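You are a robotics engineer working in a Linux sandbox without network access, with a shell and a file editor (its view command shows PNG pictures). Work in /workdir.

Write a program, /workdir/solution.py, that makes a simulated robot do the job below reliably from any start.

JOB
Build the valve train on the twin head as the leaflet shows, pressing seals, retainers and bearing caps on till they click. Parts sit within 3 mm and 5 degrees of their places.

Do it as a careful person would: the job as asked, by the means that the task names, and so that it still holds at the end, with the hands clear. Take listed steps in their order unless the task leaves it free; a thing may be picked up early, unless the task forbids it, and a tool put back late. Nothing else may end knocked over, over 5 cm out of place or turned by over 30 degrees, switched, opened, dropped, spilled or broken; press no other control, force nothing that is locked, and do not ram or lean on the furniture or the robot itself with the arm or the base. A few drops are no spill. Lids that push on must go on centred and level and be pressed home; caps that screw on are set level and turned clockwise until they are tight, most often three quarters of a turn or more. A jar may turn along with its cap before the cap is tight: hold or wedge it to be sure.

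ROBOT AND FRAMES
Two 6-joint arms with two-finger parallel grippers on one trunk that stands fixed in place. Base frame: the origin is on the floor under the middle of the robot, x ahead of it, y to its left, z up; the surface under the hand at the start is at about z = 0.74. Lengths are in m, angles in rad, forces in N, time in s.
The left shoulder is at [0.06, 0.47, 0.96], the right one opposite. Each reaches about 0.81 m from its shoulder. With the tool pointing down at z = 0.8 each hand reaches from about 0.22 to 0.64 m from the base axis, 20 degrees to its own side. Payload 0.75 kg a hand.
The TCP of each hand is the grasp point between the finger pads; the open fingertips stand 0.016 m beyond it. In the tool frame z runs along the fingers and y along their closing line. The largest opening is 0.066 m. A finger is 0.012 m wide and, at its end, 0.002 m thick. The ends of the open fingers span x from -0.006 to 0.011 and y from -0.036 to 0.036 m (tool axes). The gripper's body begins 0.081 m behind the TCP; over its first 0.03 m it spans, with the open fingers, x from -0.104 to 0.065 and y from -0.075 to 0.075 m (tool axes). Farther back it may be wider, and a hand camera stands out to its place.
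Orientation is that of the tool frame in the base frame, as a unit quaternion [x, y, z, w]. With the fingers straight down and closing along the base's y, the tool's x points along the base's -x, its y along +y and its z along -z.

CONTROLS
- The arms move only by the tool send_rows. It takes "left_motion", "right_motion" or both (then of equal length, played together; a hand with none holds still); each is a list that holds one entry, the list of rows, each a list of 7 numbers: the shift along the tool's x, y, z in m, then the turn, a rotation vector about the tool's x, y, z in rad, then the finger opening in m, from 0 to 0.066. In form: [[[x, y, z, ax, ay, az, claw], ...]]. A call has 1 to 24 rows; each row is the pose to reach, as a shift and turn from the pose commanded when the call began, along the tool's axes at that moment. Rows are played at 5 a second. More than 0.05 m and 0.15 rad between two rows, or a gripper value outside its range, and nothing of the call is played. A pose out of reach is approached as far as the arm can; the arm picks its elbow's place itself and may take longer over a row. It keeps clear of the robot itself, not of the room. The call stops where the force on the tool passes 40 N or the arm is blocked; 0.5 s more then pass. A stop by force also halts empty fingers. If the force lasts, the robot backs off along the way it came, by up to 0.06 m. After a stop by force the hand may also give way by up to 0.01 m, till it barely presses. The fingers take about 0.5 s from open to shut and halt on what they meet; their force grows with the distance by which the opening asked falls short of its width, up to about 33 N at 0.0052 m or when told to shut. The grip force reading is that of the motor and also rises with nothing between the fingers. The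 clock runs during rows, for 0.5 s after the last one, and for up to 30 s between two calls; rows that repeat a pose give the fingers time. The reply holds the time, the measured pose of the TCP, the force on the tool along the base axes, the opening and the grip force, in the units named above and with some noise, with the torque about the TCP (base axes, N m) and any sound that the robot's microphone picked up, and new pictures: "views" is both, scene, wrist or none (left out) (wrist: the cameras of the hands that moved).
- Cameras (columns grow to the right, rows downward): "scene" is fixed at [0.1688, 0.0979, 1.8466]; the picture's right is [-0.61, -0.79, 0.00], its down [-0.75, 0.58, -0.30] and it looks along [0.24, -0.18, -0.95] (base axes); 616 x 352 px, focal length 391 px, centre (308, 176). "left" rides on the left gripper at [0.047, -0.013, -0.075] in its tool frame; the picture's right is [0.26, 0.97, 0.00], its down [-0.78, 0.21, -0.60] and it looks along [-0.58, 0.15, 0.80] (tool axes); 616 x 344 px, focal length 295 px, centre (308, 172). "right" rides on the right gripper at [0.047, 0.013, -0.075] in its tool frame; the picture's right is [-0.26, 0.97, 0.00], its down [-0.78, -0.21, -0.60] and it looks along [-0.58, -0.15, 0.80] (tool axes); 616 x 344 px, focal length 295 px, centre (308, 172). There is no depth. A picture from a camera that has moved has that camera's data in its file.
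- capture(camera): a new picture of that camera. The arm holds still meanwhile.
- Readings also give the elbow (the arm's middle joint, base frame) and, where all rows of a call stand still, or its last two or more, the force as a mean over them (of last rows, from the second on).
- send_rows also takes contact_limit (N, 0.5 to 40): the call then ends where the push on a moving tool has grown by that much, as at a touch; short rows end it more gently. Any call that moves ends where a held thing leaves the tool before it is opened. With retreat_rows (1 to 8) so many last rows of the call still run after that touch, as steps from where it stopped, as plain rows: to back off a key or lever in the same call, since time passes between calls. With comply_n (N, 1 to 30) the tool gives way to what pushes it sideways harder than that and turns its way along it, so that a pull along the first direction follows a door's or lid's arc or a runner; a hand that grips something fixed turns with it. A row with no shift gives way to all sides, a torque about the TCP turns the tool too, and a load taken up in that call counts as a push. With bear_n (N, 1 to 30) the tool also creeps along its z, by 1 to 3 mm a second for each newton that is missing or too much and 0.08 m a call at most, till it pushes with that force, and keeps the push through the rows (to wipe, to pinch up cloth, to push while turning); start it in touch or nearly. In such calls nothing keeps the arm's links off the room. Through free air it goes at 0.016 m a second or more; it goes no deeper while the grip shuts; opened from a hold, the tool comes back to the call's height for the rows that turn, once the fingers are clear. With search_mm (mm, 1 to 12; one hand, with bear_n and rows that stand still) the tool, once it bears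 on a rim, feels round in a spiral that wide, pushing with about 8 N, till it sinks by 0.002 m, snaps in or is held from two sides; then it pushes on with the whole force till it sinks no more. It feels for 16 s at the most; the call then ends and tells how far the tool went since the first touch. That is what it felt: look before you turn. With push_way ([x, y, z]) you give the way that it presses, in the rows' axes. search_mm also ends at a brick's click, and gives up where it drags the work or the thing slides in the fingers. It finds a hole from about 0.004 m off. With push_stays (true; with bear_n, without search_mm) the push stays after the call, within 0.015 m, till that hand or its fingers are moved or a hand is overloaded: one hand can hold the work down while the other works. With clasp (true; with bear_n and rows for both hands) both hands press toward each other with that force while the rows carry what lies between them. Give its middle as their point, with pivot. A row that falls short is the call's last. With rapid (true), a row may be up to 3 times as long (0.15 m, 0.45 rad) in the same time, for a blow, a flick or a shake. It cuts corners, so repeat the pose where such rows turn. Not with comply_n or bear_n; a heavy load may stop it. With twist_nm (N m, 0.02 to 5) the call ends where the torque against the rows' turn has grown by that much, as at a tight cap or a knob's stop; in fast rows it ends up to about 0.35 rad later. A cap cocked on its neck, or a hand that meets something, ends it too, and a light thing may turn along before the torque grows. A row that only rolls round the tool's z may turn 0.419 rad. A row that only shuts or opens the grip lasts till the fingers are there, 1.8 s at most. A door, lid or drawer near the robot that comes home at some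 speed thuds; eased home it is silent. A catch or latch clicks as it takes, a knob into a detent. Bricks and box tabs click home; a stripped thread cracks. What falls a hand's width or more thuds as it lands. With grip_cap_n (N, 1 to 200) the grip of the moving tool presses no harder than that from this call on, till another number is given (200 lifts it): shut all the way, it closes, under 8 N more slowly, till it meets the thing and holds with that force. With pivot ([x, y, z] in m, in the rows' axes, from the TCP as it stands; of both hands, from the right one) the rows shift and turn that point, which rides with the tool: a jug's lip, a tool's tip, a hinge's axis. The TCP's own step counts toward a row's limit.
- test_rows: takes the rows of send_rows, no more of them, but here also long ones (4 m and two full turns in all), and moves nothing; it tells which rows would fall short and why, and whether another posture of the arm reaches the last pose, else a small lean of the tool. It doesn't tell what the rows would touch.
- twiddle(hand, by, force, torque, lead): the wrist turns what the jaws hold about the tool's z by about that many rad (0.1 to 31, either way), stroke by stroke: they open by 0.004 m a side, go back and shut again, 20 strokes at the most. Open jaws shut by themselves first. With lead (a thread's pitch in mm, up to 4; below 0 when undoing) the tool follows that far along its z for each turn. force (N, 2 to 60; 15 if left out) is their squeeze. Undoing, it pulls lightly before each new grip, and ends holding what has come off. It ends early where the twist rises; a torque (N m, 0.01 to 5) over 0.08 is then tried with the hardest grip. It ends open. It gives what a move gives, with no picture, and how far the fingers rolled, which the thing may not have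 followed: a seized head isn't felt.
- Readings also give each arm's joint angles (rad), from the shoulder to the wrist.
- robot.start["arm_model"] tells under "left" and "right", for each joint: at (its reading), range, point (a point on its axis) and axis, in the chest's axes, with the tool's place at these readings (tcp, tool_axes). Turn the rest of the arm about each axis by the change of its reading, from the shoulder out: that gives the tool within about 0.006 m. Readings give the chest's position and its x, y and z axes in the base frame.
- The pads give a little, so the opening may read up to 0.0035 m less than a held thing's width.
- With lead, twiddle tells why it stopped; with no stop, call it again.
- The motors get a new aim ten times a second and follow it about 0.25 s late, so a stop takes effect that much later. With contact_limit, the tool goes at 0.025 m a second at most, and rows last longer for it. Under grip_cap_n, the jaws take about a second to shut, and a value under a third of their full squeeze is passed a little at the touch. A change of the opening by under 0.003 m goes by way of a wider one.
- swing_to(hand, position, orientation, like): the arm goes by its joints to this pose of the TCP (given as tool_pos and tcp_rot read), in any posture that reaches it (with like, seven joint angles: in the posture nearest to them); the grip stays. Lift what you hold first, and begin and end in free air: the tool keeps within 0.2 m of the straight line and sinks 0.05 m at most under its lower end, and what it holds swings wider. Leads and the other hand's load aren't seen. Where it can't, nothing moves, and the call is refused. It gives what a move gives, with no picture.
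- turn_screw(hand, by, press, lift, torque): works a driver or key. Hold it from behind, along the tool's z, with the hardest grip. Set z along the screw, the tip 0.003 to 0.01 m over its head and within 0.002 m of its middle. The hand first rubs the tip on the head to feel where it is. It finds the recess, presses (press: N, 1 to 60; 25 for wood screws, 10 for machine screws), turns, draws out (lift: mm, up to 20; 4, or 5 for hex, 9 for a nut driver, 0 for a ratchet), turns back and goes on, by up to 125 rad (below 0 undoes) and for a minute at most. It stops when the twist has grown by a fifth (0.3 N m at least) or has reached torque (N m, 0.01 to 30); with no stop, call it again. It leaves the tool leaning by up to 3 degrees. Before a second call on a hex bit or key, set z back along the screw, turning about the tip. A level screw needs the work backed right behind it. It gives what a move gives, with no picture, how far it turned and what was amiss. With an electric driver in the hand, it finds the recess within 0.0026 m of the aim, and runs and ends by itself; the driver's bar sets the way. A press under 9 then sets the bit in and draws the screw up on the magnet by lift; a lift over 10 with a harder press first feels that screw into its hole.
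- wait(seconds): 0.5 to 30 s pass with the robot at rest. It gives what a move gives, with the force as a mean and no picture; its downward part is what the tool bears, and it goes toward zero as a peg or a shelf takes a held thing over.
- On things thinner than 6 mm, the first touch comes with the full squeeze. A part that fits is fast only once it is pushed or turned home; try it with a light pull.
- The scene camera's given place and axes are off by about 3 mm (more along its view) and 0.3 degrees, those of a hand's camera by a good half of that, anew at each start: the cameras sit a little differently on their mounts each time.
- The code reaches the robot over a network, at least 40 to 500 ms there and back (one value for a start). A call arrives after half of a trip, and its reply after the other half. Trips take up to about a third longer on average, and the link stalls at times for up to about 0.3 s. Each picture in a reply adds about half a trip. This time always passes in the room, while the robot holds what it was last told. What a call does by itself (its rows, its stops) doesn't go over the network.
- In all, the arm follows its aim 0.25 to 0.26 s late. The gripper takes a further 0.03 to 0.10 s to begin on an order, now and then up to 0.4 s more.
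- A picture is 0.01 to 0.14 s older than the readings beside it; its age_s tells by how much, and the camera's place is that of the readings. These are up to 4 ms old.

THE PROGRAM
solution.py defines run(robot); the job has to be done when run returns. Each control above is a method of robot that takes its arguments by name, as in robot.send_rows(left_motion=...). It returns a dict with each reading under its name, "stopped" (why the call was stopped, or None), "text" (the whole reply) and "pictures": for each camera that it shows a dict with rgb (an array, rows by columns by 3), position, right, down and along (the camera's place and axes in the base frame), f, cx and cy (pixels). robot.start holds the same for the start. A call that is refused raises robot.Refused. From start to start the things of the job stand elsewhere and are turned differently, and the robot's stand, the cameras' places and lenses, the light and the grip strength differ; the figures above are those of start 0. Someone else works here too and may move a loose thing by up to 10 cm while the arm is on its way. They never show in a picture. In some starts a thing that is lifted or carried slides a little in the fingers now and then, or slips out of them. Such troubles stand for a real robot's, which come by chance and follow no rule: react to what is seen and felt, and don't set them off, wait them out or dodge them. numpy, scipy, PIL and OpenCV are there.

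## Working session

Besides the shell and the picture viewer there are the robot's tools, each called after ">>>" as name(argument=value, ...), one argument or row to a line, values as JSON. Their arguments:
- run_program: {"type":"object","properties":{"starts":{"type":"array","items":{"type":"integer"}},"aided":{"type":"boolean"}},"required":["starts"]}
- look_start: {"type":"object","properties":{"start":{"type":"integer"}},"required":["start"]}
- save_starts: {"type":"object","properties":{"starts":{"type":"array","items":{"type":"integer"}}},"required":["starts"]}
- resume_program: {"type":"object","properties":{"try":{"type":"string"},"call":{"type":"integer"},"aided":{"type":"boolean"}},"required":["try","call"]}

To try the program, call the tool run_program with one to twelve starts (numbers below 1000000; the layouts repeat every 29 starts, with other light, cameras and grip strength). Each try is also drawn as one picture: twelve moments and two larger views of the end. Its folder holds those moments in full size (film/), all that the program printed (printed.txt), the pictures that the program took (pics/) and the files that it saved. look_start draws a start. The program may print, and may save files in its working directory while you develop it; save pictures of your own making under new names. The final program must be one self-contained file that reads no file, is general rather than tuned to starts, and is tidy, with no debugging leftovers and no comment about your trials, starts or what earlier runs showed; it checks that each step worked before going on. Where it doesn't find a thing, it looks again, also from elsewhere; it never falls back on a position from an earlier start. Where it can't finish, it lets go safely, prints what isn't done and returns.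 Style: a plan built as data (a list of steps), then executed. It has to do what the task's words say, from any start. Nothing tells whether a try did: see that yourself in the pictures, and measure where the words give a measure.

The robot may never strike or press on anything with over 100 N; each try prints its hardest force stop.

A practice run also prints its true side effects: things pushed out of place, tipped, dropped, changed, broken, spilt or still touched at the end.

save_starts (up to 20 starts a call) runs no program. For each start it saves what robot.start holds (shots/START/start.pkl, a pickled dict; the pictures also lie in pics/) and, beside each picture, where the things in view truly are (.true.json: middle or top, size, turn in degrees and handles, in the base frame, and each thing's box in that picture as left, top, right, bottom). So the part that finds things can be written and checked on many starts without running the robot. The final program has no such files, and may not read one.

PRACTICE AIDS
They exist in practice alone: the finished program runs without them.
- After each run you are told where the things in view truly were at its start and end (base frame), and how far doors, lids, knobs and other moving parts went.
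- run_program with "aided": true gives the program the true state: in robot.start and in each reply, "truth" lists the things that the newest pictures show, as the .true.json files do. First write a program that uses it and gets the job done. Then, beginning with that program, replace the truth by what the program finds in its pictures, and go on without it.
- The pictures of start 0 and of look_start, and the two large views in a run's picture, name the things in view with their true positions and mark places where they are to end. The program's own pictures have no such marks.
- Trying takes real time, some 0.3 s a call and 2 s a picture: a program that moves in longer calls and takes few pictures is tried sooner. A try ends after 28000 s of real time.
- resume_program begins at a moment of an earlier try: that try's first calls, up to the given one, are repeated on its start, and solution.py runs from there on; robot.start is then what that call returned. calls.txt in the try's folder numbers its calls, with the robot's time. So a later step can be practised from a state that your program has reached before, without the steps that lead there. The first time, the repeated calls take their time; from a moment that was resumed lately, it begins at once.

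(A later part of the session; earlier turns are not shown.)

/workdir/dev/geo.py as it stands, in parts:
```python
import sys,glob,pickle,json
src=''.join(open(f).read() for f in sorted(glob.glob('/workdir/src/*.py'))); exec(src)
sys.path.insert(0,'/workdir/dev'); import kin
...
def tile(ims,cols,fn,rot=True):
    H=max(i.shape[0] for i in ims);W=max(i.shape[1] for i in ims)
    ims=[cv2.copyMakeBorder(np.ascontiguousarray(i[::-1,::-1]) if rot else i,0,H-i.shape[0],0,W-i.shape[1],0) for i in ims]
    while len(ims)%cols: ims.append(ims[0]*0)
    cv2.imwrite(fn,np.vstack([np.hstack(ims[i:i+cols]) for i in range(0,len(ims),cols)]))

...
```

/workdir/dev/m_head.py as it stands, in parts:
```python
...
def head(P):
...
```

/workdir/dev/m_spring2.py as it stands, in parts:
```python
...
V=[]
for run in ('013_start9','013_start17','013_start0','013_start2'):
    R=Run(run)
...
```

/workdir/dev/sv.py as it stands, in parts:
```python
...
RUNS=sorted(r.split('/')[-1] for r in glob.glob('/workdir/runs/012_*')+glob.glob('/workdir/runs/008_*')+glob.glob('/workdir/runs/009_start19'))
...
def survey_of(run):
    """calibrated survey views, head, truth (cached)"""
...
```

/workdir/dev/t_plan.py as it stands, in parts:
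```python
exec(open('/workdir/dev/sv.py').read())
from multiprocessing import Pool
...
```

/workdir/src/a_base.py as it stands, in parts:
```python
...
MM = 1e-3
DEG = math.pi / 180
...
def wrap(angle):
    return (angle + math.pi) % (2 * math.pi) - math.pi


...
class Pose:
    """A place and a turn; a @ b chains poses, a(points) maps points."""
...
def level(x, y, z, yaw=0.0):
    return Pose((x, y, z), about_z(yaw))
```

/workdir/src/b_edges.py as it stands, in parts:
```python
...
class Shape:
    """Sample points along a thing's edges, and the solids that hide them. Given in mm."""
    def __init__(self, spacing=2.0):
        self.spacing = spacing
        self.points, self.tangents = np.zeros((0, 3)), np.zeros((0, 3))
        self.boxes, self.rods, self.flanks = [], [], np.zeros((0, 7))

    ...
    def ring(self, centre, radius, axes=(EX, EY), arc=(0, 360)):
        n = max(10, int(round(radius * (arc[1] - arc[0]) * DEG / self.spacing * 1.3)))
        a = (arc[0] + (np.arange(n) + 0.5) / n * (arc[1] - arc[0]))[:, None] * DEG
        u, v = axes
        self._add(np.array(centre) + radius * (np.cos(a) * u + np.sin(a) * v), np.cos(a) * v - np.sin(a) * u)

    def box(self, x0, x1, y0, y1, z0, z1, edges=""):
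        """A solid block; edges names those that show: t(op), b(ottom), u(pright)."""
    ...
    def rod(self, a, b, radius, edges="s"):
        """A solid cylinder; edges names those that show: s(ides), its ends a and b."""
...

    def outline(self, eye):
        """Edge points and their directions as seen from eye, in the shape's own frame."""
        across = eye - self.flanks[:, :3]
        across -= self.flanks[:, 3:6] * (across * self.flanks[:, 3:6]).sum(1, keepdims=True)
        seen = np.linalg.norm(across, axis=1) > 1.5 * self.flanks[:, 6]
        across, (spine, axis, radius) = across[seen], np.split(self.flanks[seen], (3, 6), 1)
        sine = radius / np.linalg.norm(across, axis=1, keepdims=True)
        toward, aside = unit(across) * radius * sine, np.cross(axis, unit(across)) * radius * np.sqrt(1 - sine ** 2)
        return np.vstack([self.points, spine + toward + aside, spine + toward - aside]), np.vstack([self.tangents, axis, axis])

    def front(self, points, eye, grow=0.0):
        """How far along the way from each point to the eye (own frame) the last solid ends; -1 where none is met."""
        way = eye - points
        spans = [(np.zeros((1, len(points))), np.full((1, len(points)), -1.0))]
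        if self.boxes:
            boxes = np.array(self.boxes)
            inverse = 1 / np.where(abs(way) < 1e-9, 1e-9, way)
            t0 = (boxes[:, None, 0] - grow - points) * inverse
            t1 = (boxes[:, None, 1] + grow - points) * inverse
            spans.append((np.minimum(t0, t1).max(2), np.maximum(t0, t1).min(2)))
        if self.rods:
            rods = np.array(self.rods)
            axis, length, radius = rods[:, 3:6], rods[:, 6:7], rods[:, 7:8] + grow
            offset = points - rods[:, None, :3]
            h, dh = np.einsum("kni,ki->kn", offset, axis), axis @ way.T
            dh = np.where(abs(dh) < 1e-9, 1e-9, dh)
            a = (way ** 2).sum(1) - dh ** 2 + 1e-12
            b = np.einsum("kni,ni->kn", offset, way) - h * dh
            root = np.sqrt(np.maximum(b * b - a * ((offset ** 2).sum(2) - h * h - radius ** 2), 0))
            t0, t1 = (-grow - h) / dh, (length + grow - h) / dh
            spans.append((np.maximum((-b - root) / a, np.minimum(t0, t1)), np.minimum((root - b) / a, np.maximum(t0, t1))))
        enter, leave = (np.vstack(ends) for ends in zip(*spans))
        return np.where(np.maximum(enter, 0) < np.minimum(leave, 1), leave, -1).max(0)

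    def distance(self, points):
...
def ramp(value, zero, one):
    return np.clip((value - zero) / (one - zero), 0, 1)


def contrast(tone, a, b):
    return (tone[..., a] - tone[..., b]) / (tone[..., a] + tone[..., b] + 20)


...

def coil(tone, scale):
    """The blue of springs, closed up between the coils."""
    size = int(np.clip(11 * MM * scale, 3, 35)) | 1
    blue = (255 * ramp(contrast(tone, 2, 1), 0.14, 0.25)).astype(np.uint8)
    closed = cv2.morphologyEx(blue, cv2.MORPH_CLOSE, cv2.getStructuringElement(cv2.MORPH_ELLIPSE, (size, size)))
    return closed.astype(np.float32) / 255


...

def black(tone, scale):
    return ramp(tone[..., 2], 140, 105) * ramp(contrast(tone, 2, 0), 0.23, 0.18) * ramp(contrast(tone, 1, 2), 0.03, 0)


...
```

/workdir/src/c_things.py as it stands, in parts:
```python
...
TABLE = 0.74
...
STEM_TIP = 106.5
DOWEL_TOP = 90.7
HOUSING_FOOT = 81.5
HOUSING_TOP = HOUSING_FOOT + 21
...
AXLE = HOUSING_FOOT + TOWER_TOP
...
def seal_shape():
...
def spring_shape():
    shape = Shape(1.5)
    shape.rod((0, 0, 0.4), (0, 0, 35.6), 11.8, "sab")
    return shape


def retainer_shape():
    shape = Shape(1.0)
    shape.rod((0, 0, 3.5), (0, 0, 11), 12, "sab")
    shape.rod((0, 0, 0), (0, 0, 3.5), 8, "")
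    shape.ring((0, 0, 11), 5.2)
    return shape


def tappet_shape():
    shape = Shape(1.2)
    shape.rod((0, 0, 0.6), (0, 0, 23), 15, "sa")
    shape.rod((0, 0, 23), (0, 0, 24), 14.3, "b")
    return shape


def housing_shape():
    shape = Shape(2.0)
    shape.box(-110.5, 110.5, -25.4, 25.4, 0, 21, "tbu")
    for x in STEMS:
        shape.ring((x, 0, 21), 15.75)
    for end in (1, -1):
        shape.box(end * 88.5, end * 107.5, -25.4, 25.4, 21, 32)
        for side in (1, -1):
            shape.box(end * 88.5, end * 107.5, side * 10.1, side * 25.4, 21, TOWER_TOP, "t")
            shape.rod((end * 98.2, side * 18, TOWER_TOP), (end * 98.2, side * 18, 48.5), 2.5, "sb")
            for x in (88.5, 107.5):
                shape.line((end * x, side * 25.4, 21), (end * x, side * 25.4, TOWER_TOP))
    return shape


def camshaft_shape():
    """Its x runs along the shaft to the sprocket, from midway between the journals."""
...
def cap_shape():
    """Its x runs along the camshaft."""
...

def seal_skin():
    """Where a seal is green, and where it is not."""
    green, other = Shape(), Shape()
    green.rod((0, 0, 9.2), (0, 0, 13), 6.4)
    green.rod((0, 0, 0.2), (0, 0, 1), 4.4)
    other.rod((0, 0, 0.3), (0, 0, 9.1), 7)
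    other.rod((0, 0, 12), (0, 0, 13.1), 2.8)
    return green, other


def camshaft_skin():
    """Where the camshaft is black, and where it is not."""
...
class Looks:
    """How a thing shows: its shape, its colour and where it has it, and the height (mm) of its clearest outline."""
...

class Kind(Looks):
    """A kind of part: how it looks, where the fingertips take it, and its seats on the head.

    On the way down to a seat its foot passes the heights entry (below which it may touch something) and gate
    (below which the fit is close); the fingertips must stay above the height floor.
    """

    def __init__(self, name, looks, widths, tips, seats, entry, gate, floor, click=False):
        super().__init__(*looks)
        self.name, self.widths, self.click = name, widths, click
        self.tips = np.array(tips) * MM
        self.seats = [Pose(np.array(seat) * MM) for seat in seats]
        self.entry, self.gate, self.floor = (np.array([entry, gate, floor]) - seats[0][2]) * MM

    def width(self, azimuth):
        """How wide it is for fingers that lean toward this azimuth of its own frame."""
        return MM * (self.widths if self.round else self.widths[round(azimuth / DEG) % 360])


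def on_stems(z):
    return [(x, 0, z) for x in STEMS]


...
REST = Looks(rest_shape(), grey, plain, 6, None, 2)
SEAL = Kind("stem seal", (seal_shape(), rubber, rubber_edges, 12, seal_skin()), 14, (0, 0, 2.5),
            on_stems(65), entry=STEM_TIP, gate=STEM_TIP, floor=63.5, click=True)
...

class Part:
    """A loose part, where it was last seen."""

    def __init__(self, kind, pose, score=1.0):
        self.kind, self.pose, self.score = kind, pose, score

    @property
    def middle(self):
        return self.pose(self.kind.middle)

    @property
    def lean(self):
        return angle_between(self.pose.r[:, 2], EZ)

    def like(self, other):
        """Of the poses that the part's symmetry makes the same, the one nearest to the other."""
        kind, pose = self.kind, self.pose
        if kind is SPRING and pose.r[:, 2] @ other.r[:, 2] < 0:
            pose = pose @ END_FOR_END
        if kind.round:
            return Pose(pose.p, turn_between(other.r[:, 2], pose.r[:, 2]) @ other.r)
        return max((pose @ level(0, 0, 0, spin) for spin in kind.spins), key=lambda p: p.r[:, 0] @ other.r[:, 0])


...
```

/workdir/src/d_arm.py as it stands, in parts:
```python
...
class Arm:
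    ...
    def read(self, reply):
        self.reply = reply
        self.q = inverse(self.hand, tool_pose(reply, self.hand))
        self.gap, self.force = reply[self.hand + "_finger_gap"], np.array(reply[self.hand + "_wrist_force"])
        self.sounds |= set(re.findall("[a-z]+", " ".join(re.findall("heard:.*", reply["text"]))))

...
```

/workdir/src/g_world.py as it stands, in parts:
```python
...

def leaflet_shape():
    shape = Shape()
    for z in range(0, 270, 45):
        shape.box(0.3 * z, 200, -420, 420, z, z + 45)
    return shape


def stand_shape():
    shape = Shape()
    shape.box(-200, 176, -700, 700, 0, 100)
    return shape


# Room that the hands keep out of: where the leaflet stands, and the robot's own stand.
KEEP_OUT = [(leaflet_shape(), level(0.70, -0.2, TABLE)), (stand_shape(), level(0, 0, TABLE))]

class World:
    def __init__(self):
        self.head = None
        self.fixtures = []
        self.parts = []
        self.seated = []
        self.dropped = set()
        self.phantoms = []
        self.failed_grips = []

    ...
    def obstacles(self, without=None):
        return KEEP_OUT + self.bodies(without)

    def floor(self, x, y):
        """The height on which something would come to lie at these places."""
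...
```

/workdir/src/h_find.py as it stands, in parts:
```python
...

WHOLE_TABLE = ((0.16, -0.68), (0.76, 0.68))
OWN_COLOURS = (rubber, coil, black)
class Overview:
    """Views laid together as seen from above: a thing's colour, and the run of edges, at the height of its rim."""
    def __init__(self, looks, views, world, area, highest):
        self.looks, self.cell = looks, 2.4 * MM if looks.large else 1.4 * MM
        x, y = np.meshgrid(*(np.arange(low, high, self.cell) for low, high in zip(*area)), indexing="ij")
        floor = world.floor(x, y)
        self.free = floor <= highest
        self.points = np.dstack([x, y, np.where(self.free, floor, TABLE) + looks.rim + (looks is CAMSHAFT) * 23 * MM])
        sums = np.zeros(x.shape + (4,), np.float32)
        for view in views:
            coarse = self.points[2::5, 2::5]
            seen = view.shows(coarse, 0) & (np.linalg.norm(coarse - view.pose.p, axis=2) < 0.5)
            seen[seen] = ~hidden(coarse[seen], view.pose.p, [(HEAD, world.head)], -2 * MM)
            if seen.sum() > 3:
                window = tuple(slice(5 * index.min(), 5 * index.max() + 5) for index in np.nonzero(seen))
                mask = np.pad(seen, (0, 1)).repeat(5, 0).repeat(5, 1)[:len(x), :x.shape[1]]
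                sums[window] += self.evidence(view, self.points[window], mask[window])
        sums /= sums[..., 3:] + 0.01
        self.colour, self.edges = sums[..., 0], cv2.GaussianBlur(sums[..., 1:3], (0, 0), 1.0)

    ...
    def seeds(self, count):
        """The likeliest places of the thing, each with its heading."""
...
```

```bash
cd /workdir && export OMP_NUM_THREADS=1; for r in 0 2 9; do awk '/== cam housing/{p=1} /== tappet/{p=0} p' runs/013_start$r/notes.txt | grep -E '==|hold|head|felt|confirm|MISH|AST' | cut -c1-120 | head -22; done
```

```text
[464 651s] == cam housing right cost 1.1 tilt 13.0 0.74(340,-332,25|1) to [ 0.   0.  81.5]
[474 674s] hold 0.57 226.2 [-0.9 -0.3  0.3  0.6 -0.1  0. ]
[474 674s] head 0.0 0 [ 0.5  0.  -0.1 -0.  -0.  -0. ]
[475 675s] hold 0.55 217.44 [ 0.7  0.  -0.3 -0.4 -0.1 -0.1]
[475 675s] head 0.83 43.82 [-1.2 -0.   0.1 -0.  -0.3 -0. ]
[486 684s] hold 0.64 258.12 [ 0.4  0.6 -1.1 -0.3  0.4  0.2]
[486 684s] head 0.88 45.87 [-0.2 -0.1 -0.2 -0.  -0.1  0.1]
[499 696s] head 0.73 352.51 [ 0.4 -0.2 -0.2 -0.2  0.6  0. ]
[499 696s] confirm False 0.75 251.87 0.92 [-0.8 -1.2  0.8 -0.2  0.6 -0.1]
[443 703s] == cam housing right cost 0.65 tilt 4.0 0.72(283,-259,23|1) to [ 0.   0.  81.5]
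[452 726s] hold 0.65 216.79 [-0.1 -0.4 -0.2  1.3 -0.3 -0. ]
[452 726s] head 0.95 26.6 [ 0.   0.   0.  -0.  -0.  -0.1]
[453 727s] hold 0.65 219.49 [ 0.1  0.  -0.  -0.2  0.1  0. ]
[453 727s] head 0.97 30.18 [ 0.1  0.  -0.1 -0.  -0.  -0.1]
[464 738s] hold 0.56 188.4 [ 0.2  0.4 -0.7  0.   0.5  0.3]
[464 738s] head 0.62 49.43 [ 1.1 -0.3  0.1 -0.3  0.7 -1. ]
[478 752s] head 0.75 385.82 [-0.7  0.1 -0.4  0.5 -0.3  1.1]
[478 752s] confirm False 0.72 262.42 0.89 [ 0.  -2.9  3.4 -1.6 -0.1  0. ]
[423 566s] == cam housing right cost 0.66 tilt 4.0 0.55(335,-345,22|0) to [ 0.   0.  81.5]
[434 589s] hold 0.62 236.25 [ 0.7 -0.2  5.7  0.7  0.6  0.2]
[434 589s] head 0.73 22.51 [-0.3 -0.1  0.  -0.   0.   0. ]
[435 590s] hold 0.6 226.31 [-0.   0.   0.   0.2 -0.  -0. ]
[435 590s] head 0.55 23.74 [ 0.1  0.  -0.  -0.  -0.  -0.1]
[441 595s] hold 0.58 219.15 [ 0.3  0.2 -0.5 -0.   0.2  0.2]
[441 595s] head 0.51 47.55 [ 0.1 -0.3  0.1 -0.1 -0.2 -0.1]
[445 614s] felt [ 1.  -2.5  8.6] [-10.   -7.6   1.8]
[451 620s] hold 0.29 113.04 [-0.9  0.2  2.2 -2.2  0.1 -1. ]
[451 620s] head 0.72 22.37 [-0.7  1.1  1.2  0.3  0.1 -0.1]
[452 621s] hold 0.3 116.32 [ 0.6  0.2 -1.  -0.8  0.5  0.4]
[452 621s] head 0.54 45.71 [-0.1  0.6  0.7  0.2 -0.3 -0.1]
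[462 629s] hold 0.34 128.31 [ 0.2 -0.3 -2.5  2.3 -0.5  0.2]
[462 629s] head 0.57 39.14 [-0.4 -0.7 -0.2 -0.2  0.1  0. ]
[472 654s] felt [ 0.7 -0.5  7.7] [8.6 9.4 6. ]
[476 658s] hold 0.58 173.67 [ 0.2 -0.2  0.7 -0.5 -9.7 -0.2]
[476 658s] head 0.76 18.91 [ 0.1 -0.  -0.   0.  -0.   0. ]
[477 659s] hold 0.63 193.56 [ 0.  -0.1  0.7  1.2  1.1  0.4]
[477 659s] head 0.45 27.84 [ 1.1  0.1  0.4 -0.   0.6 -0.5]
[487 668s] hold 0.62 190.13 [-0.  -0.   0.   0.  -0.3  0. ]
[487 668s] head 0.45 45.84 [-0.6  0.   0.8 -0.2 -0.7  0.4]
[498 682s] felt [ 0.4  0.6 -5.6] [-3.1 -2.8  1.2]
```

```bash
cd /workdir && export OMP_NUM_THREADS=1; python dev/mk_view.py 3 0.85 0 013_0:474,486,499 013_2:452,464,478 013_9:441,451,476
```

```text
(no output)
```

View /workdir/v/a.png

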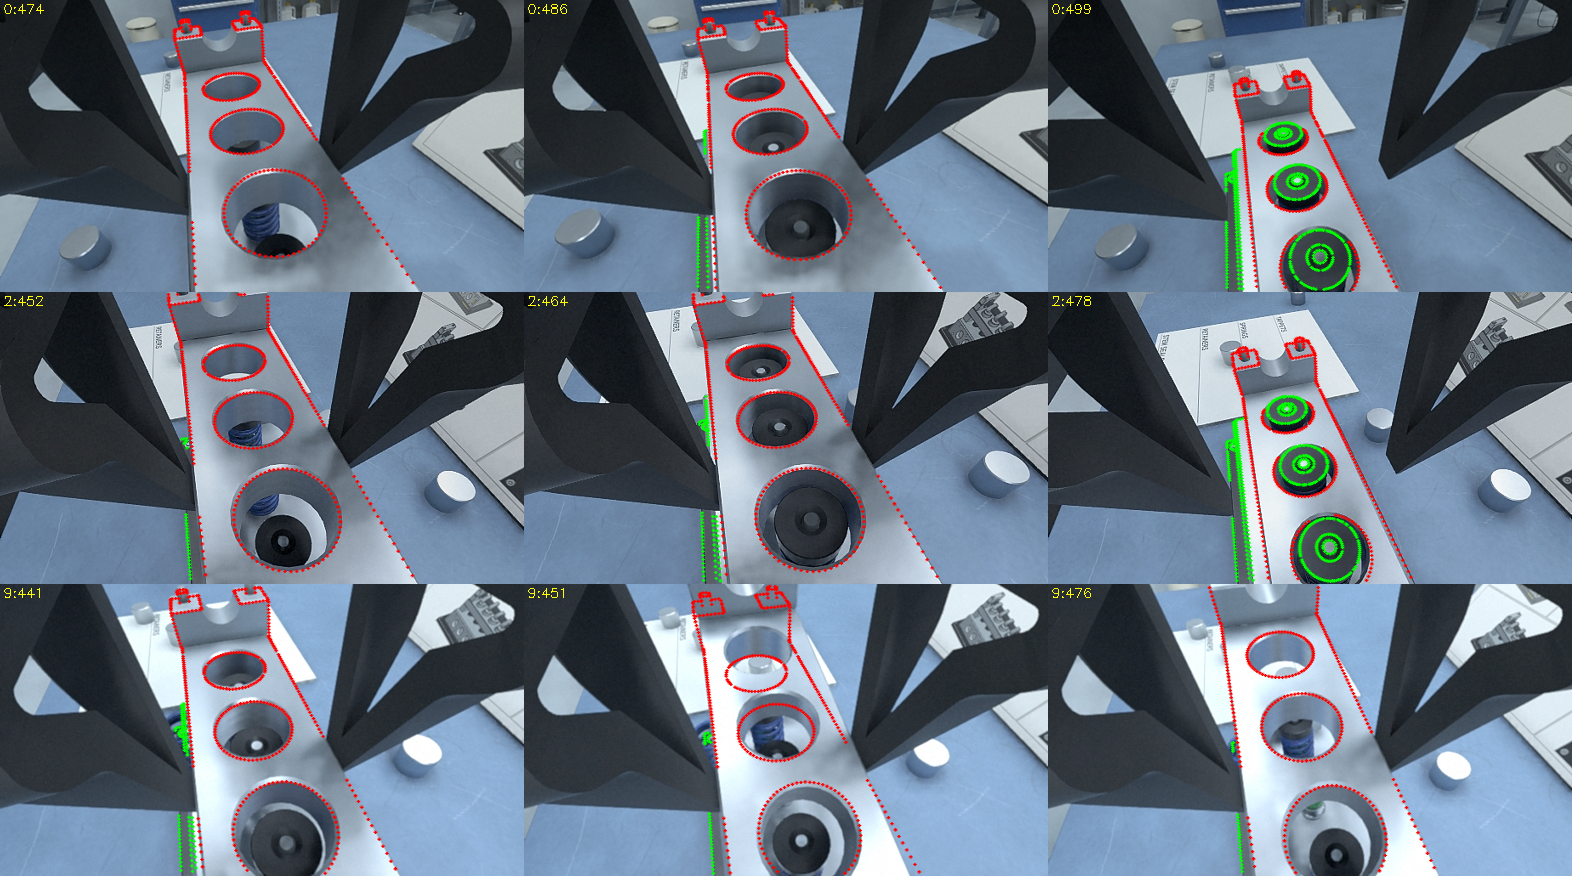

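```bash
cd /workdir && export OMP_NUM_THREADS=1 && cat > dev/ed.py <<'E'
def sub(f,a,b,n=1):
    f='/workdir/src/'+f+'.py'; s=open(f).read(); assert s.count(a)>=1 and (n==0 or s.count(a)==n),(f,a,s.count(a)); open(f,'w').write(s.replace(a,b))
def cut(f,a,z,b):
    """replace from a up to (not including) z"""
    f='/workdir/src/'+f+'.py'; s=open(f).read(); assert s.count(a)==1,(f,a,s.count(a)); i=s.index(a); j=s.index(z,i+1) if z else len(s); open(f,'w').write(s[:i]+b+s[j:])
E
python - <<'E'
exec(open('/workdir/dev/ed.py').read())
sub('b_edges',"self.boxes, self.rods, self.flanks = [], [], np.zeros((0, 7))","self.boxes, self.rods, self.bores, self.flanks = [], [], [], np.zeros((0, 7))")
sub('b_edges','''    def outline(self, eye):''','''    def bore(self, x, radius, z0, z1):
        """An upright hole that can be seen through."""
        self.bores.append(np.array([x, radius, z0, z1]) * MM)
        self.ring((x, 0, z1), radius)

    def outline(self, eye):''')
sub('b_edges','''        way = eye - points
        spans''','''        way = eye - points
        inverse = 1 / np.where(abs(way) < 1e-9, 1e-9, way)
        spans''')
sub('b_edges','''            inverse = 1 / np.where(abs(way) < 1e-9, 1e-9, way)
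            t0 = (boxes''','''            t0 = (boxes''')
sub('b_edges','''        return np.where(np.maximum(enter, 0) < np.minimum(leave, 1), leave, -1).max(0)
''','''        last = np.where(np.maximum(enter, 0) < np.minimum(leave, 1), leave, -1).max(0)
        for x, radius, *mouths in self.bores:
            passes = np.array([points + way * np.clip((z - points[:, 2:]) * inverse[:, 2:], 0, 1) for z in mouths])
            last[(np.hypot(passes[..., 0] - x, passes[..., 1]) < radius - grow).all(0)] = -1
        return last
''')
cut('b_edges','def coil(tone, scale):','def black(','''def closed_up(image, width):
    size = int(np.clip(width, 3, 35)) | 1
    return cv2.morphologyEx(image, cv2.MORPH_CLOSE, cv2.getStructuringElement(cv2.MORPH_ELLIPSE, (size, size)))


def coil(tone, scale):
    """The blue of springs, closed up between the coils."""
    return closed_up(ramp(contrast(tone, 2, 1), 0.14, 0.25), 11 * MM * scale)


def wire_edges(tone, scale):
    """The blue of springs, against mat, white and black alike."""
    return 7 * np.clip(tone @ np.float32([0.55, -1, 0.455]), 0, 18)


def coil_edges(tone, scale):
    return closed_up(cv2.GaussianBlur(wire_edges(tone, scale), (0, 0), 0.6), 9 * MM * scale)


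''')
sub('c_things','''    shape.rod((0, 0, 0.4), (0, 0, 35.6), 11.8, "sab")
    return shape
''','''    shape.rod((0, 0, 0.7), (0, 0, 35.3), 11.5, "sab")
    return shape


def wire_shape():
    """A spring, coil by coil."""
    shape, turns = Shape(9), np.linspace(0, 6, 73)
    heights = np.interp(turns, (0, 0.63, 5.37, 6), (1.45, 1.6, 34.4, 34.55))
    points = np.c_[10.6 * np.cos(2 * math.pi * turns), 10.6 * np.sin(2 * math.pi * turns), heights]
    for a, b in zip(points, points[1:]):
        shape.rod(a, b, 1.22)
    return shape
''')
sub('c_things','''        shape.ring((x, 0, 21), 15.75)
''','''        shape.bore(x, 15.75, 0, 21)
''')
sub('c_things','''def seal_skin():''','''def leaflet_shape():
    """Its sheet leans back along x, from the front edge of its base."""
    shape = Shape(4.0)
    shape.box(-97, 97, -210, 210, 0, 1, "t")
    for z in range(0, 265, 15):
        shape.box(0.73 * z - 97, 97, -210, 210, z, z + 15)
    return shape


def seal_skin():''')
cut('c_things','class Kind(Looks):','    def width(self','''class Kind(Looks):
    """A kind of part: how it looks, where the fingertips take it, and its seats on the head.

    On the way down to a seat its foot passes three heights: below entry it may touch something, below gate the fit
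    is close, below home it is past every ledge. The fingertips must stay above the height floor.
    From close by it is fitted with the shape and paint of detail, starting from each of some poses that look alike.
    """

    def __init__(self, name, looks, widths, tips, seats, entry, gate, home, floor, click=False, detail=None, alike=()):
        super().__init__(*looks)
        self.name, self.widths, self.click, self.alike = name, widths, click, alike
        self.detail = Looks(*detail) if detail else self
        self.tips = np.array(tips) * MM
        self.seats = [Pose(np.array(seat) * MM) for seat in seats]
        self.entry, self.gate, self.home, self.floor = (np.array([entry, gate, home, floor]) - seats[0][2]) * MM

''')
cut('c_things','SEAL = Kind(','\n\nclass Part','''LEAFLET = Looks(leaflet_shape(), grey, plain, 1, None, 2)
SEAL = Kind("stem seal", (seal_shape(), rubber, rubber_edges, 12, seal_skin()), 14, (0, 0, 2.5), on_stems(65),
            entry=STEM_TIP, gate=STEM_TIP, home=71, floor=63.5, click=True)
SPRING = Kind("valve spring", (spring_shape(), coil, coil_edges, 18), 23.6, (0, 0, 21), on_stems(62),
              entry=STEM_TIP, gate=78, home=70, floor=63.5,
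              detail=(wire_shape(), coil, wire_edges, 18), alike=[level(0, 0, 0, i * math.pi / 3) for i in range(6)])
RETAINER = Kind("spring retainer", (retainer_shape(), black, lightened, 11), 24, (0, 0, 4.3), on_stems(95),
                entry=STEM_TIP, gate=STEM_TIP, home=102, floor=97.5, click=True)
HOUSING = Kind("cam housing", (housing_shape(), grey, plain, 21, None, 2), {0: 52, 180: 52}, (0, 0, 5), [(0, 0, HOUSING_FOOT)],
               entry=STEM_TIP, gate=DOWEL_TOP, home=HOUSING_FOOT + 4, floor=63.5)
TAPPET = Kind("tappet", (tappet_shape(), grey, plain, 24), 30, (0, 0, 14.5), on_stems(86),
              entry=STEM_TIP, gate=HOUSING_TOP, home=97, floor=HOUSING_TOP + 1)
CAMSHAFT = Kind("camshaft", (camshaft_shape(), black, lightened, 0, camshaft_skin(), 1), {0: 16, 180: 16}, (5, 0, -4.5),
                [(0, 0, AXLE)], entry=AXLE + 14, gate=AXLE + 12, home=AXLE + 4, floor=111,
                alike=[level(x * MM, 0, 0) for x in (0, -5, 5, -10, 10, -15, 15)])
CAP = Kind("bearing cap", (cap_shape(), grey, plain, 18, None, 2), {0: 52, 90: 20, 180: 52, 270: 20}, (0, 0, 5),
           [(end * 98.2, 0, AXLE) for end in (1, -1)],
           entry=AXLE + 8, gate=AXLE + 6.3, home=AXLE + 4.5, floor=AXLE, click=True)
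''')
cut('g_world','def leaflet_shape():','def stand_shape','')
cut('g_world','# Room that the hands keep out','class World','')
sub('g_world','''        self.fixtures = []
''','''        self.fixtures = []
        self.keep_out = [(stand_shape(), level(0, 0, TABLE))]
''')
sub('g_world','return KEEP_OUT + self','return self.keep_out + self')
sub('g_world','''def stand_shape():
''','''def stand_shape():
    """The robot's own stand."""
''')
sub('h_find','2.4 * MM if looks.large else 1.4 * MM','max(looks.size.max() / 95, 1.4 * MM)')
sub('h_find','WHOLE_TABLE = ((0.16, -0.68), (0.76, 0.68))','WHOLE_TABLE = ((0.16, -0.68), (0.80, 0.68))\nBACK_OF_TABLE = ((0.50, -0.60), (1.0, 0.45))')
E
cat > dev/t_leaf.py <<'E'
exec(open('/workdir/dev/sv.py').read())
ims=[]
for run in [r for r in RUNS if r[:3]=='012']+['013_start0','013_start2','013_start9','013_start17']:
    V,h,T,A=survey_of(run); W=World(); W.head=h; t=time.time()
    O=Overview(LEAFLET,V,W,BACK_OF_TABLE,TABLE+8*MM); S=O.seeds(1)
    im=cv2.cvtColor((255*O.colour).astype(np.uint8),cv2.COLOR_GRAY2BGR)
    for p,a in S:
        c=level(*p,a)(np.array([(-97,-210,0),(97,-210,0),(97,210,0),(-97,210,0)])*MM)[:,:2]
        cv2.polylines(im,[np.rint((c-BACK_OF_TABLE[0])/O.cell).astype(np.int32)[:,::-1].copy()],True,(0,0,255),1)
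    cv2.putText(im,run,(3,12),0,.4,(0,255,255)); ims.append(im)
    print(run,[(p[:2].round(3),round(wrap(2*a)/2/DEG)) for p,a in S],round(time.time()-t,1))
tile([cv2.resize(i,None,fx=1.5,fy=1.5) for i in ims],4,'/workdir/v/a.png',rot=False)
E
python dev/t_leaf.py
```

```text
012_start1 [(array([ 0.74, -0.16]), 13)] 2.3
012_start13 [(array([0.81, 0.09]), 6)] 1.8
012_start17 [(array([ 0.72, -0.05]), 0)] 1.7
012_start18 [(array([ 0.76, -0.  ]), 2)] 1.6
012_start20 [(array([ 0.74, -0.06]), 4)] 1.6
012_start21 [(array([ 0.71, -0.02]), -5)] 1.7
012_start22 [(array([ 0.76, -0.14]), 2)] 1.7
012_start28 [(array([ 0.81, -0.02]), -1)] 1.9
012_start3 [(array([ 0.76, -0.16]), -7)] 1.8
012_start4 [(array([ 0.77, -0.15]), -3)] 1.8
012_start6 [(array([0.75, 0.01]), 0)] 2.2
012_start9 [(array([ 0.82, -0.05]), -5)] 2.1
013_start0 [(array([ 0.79, -0.14]), 6)] 2.0
013_start2 [(array([ 0.73, -0.17]), -1)] 1.7
013_start9 [(array([ 0.81, -0.06]), -7)] 2.0
013_start17 [(array([ 0.72, -0.04]), 2)] 2.0
```

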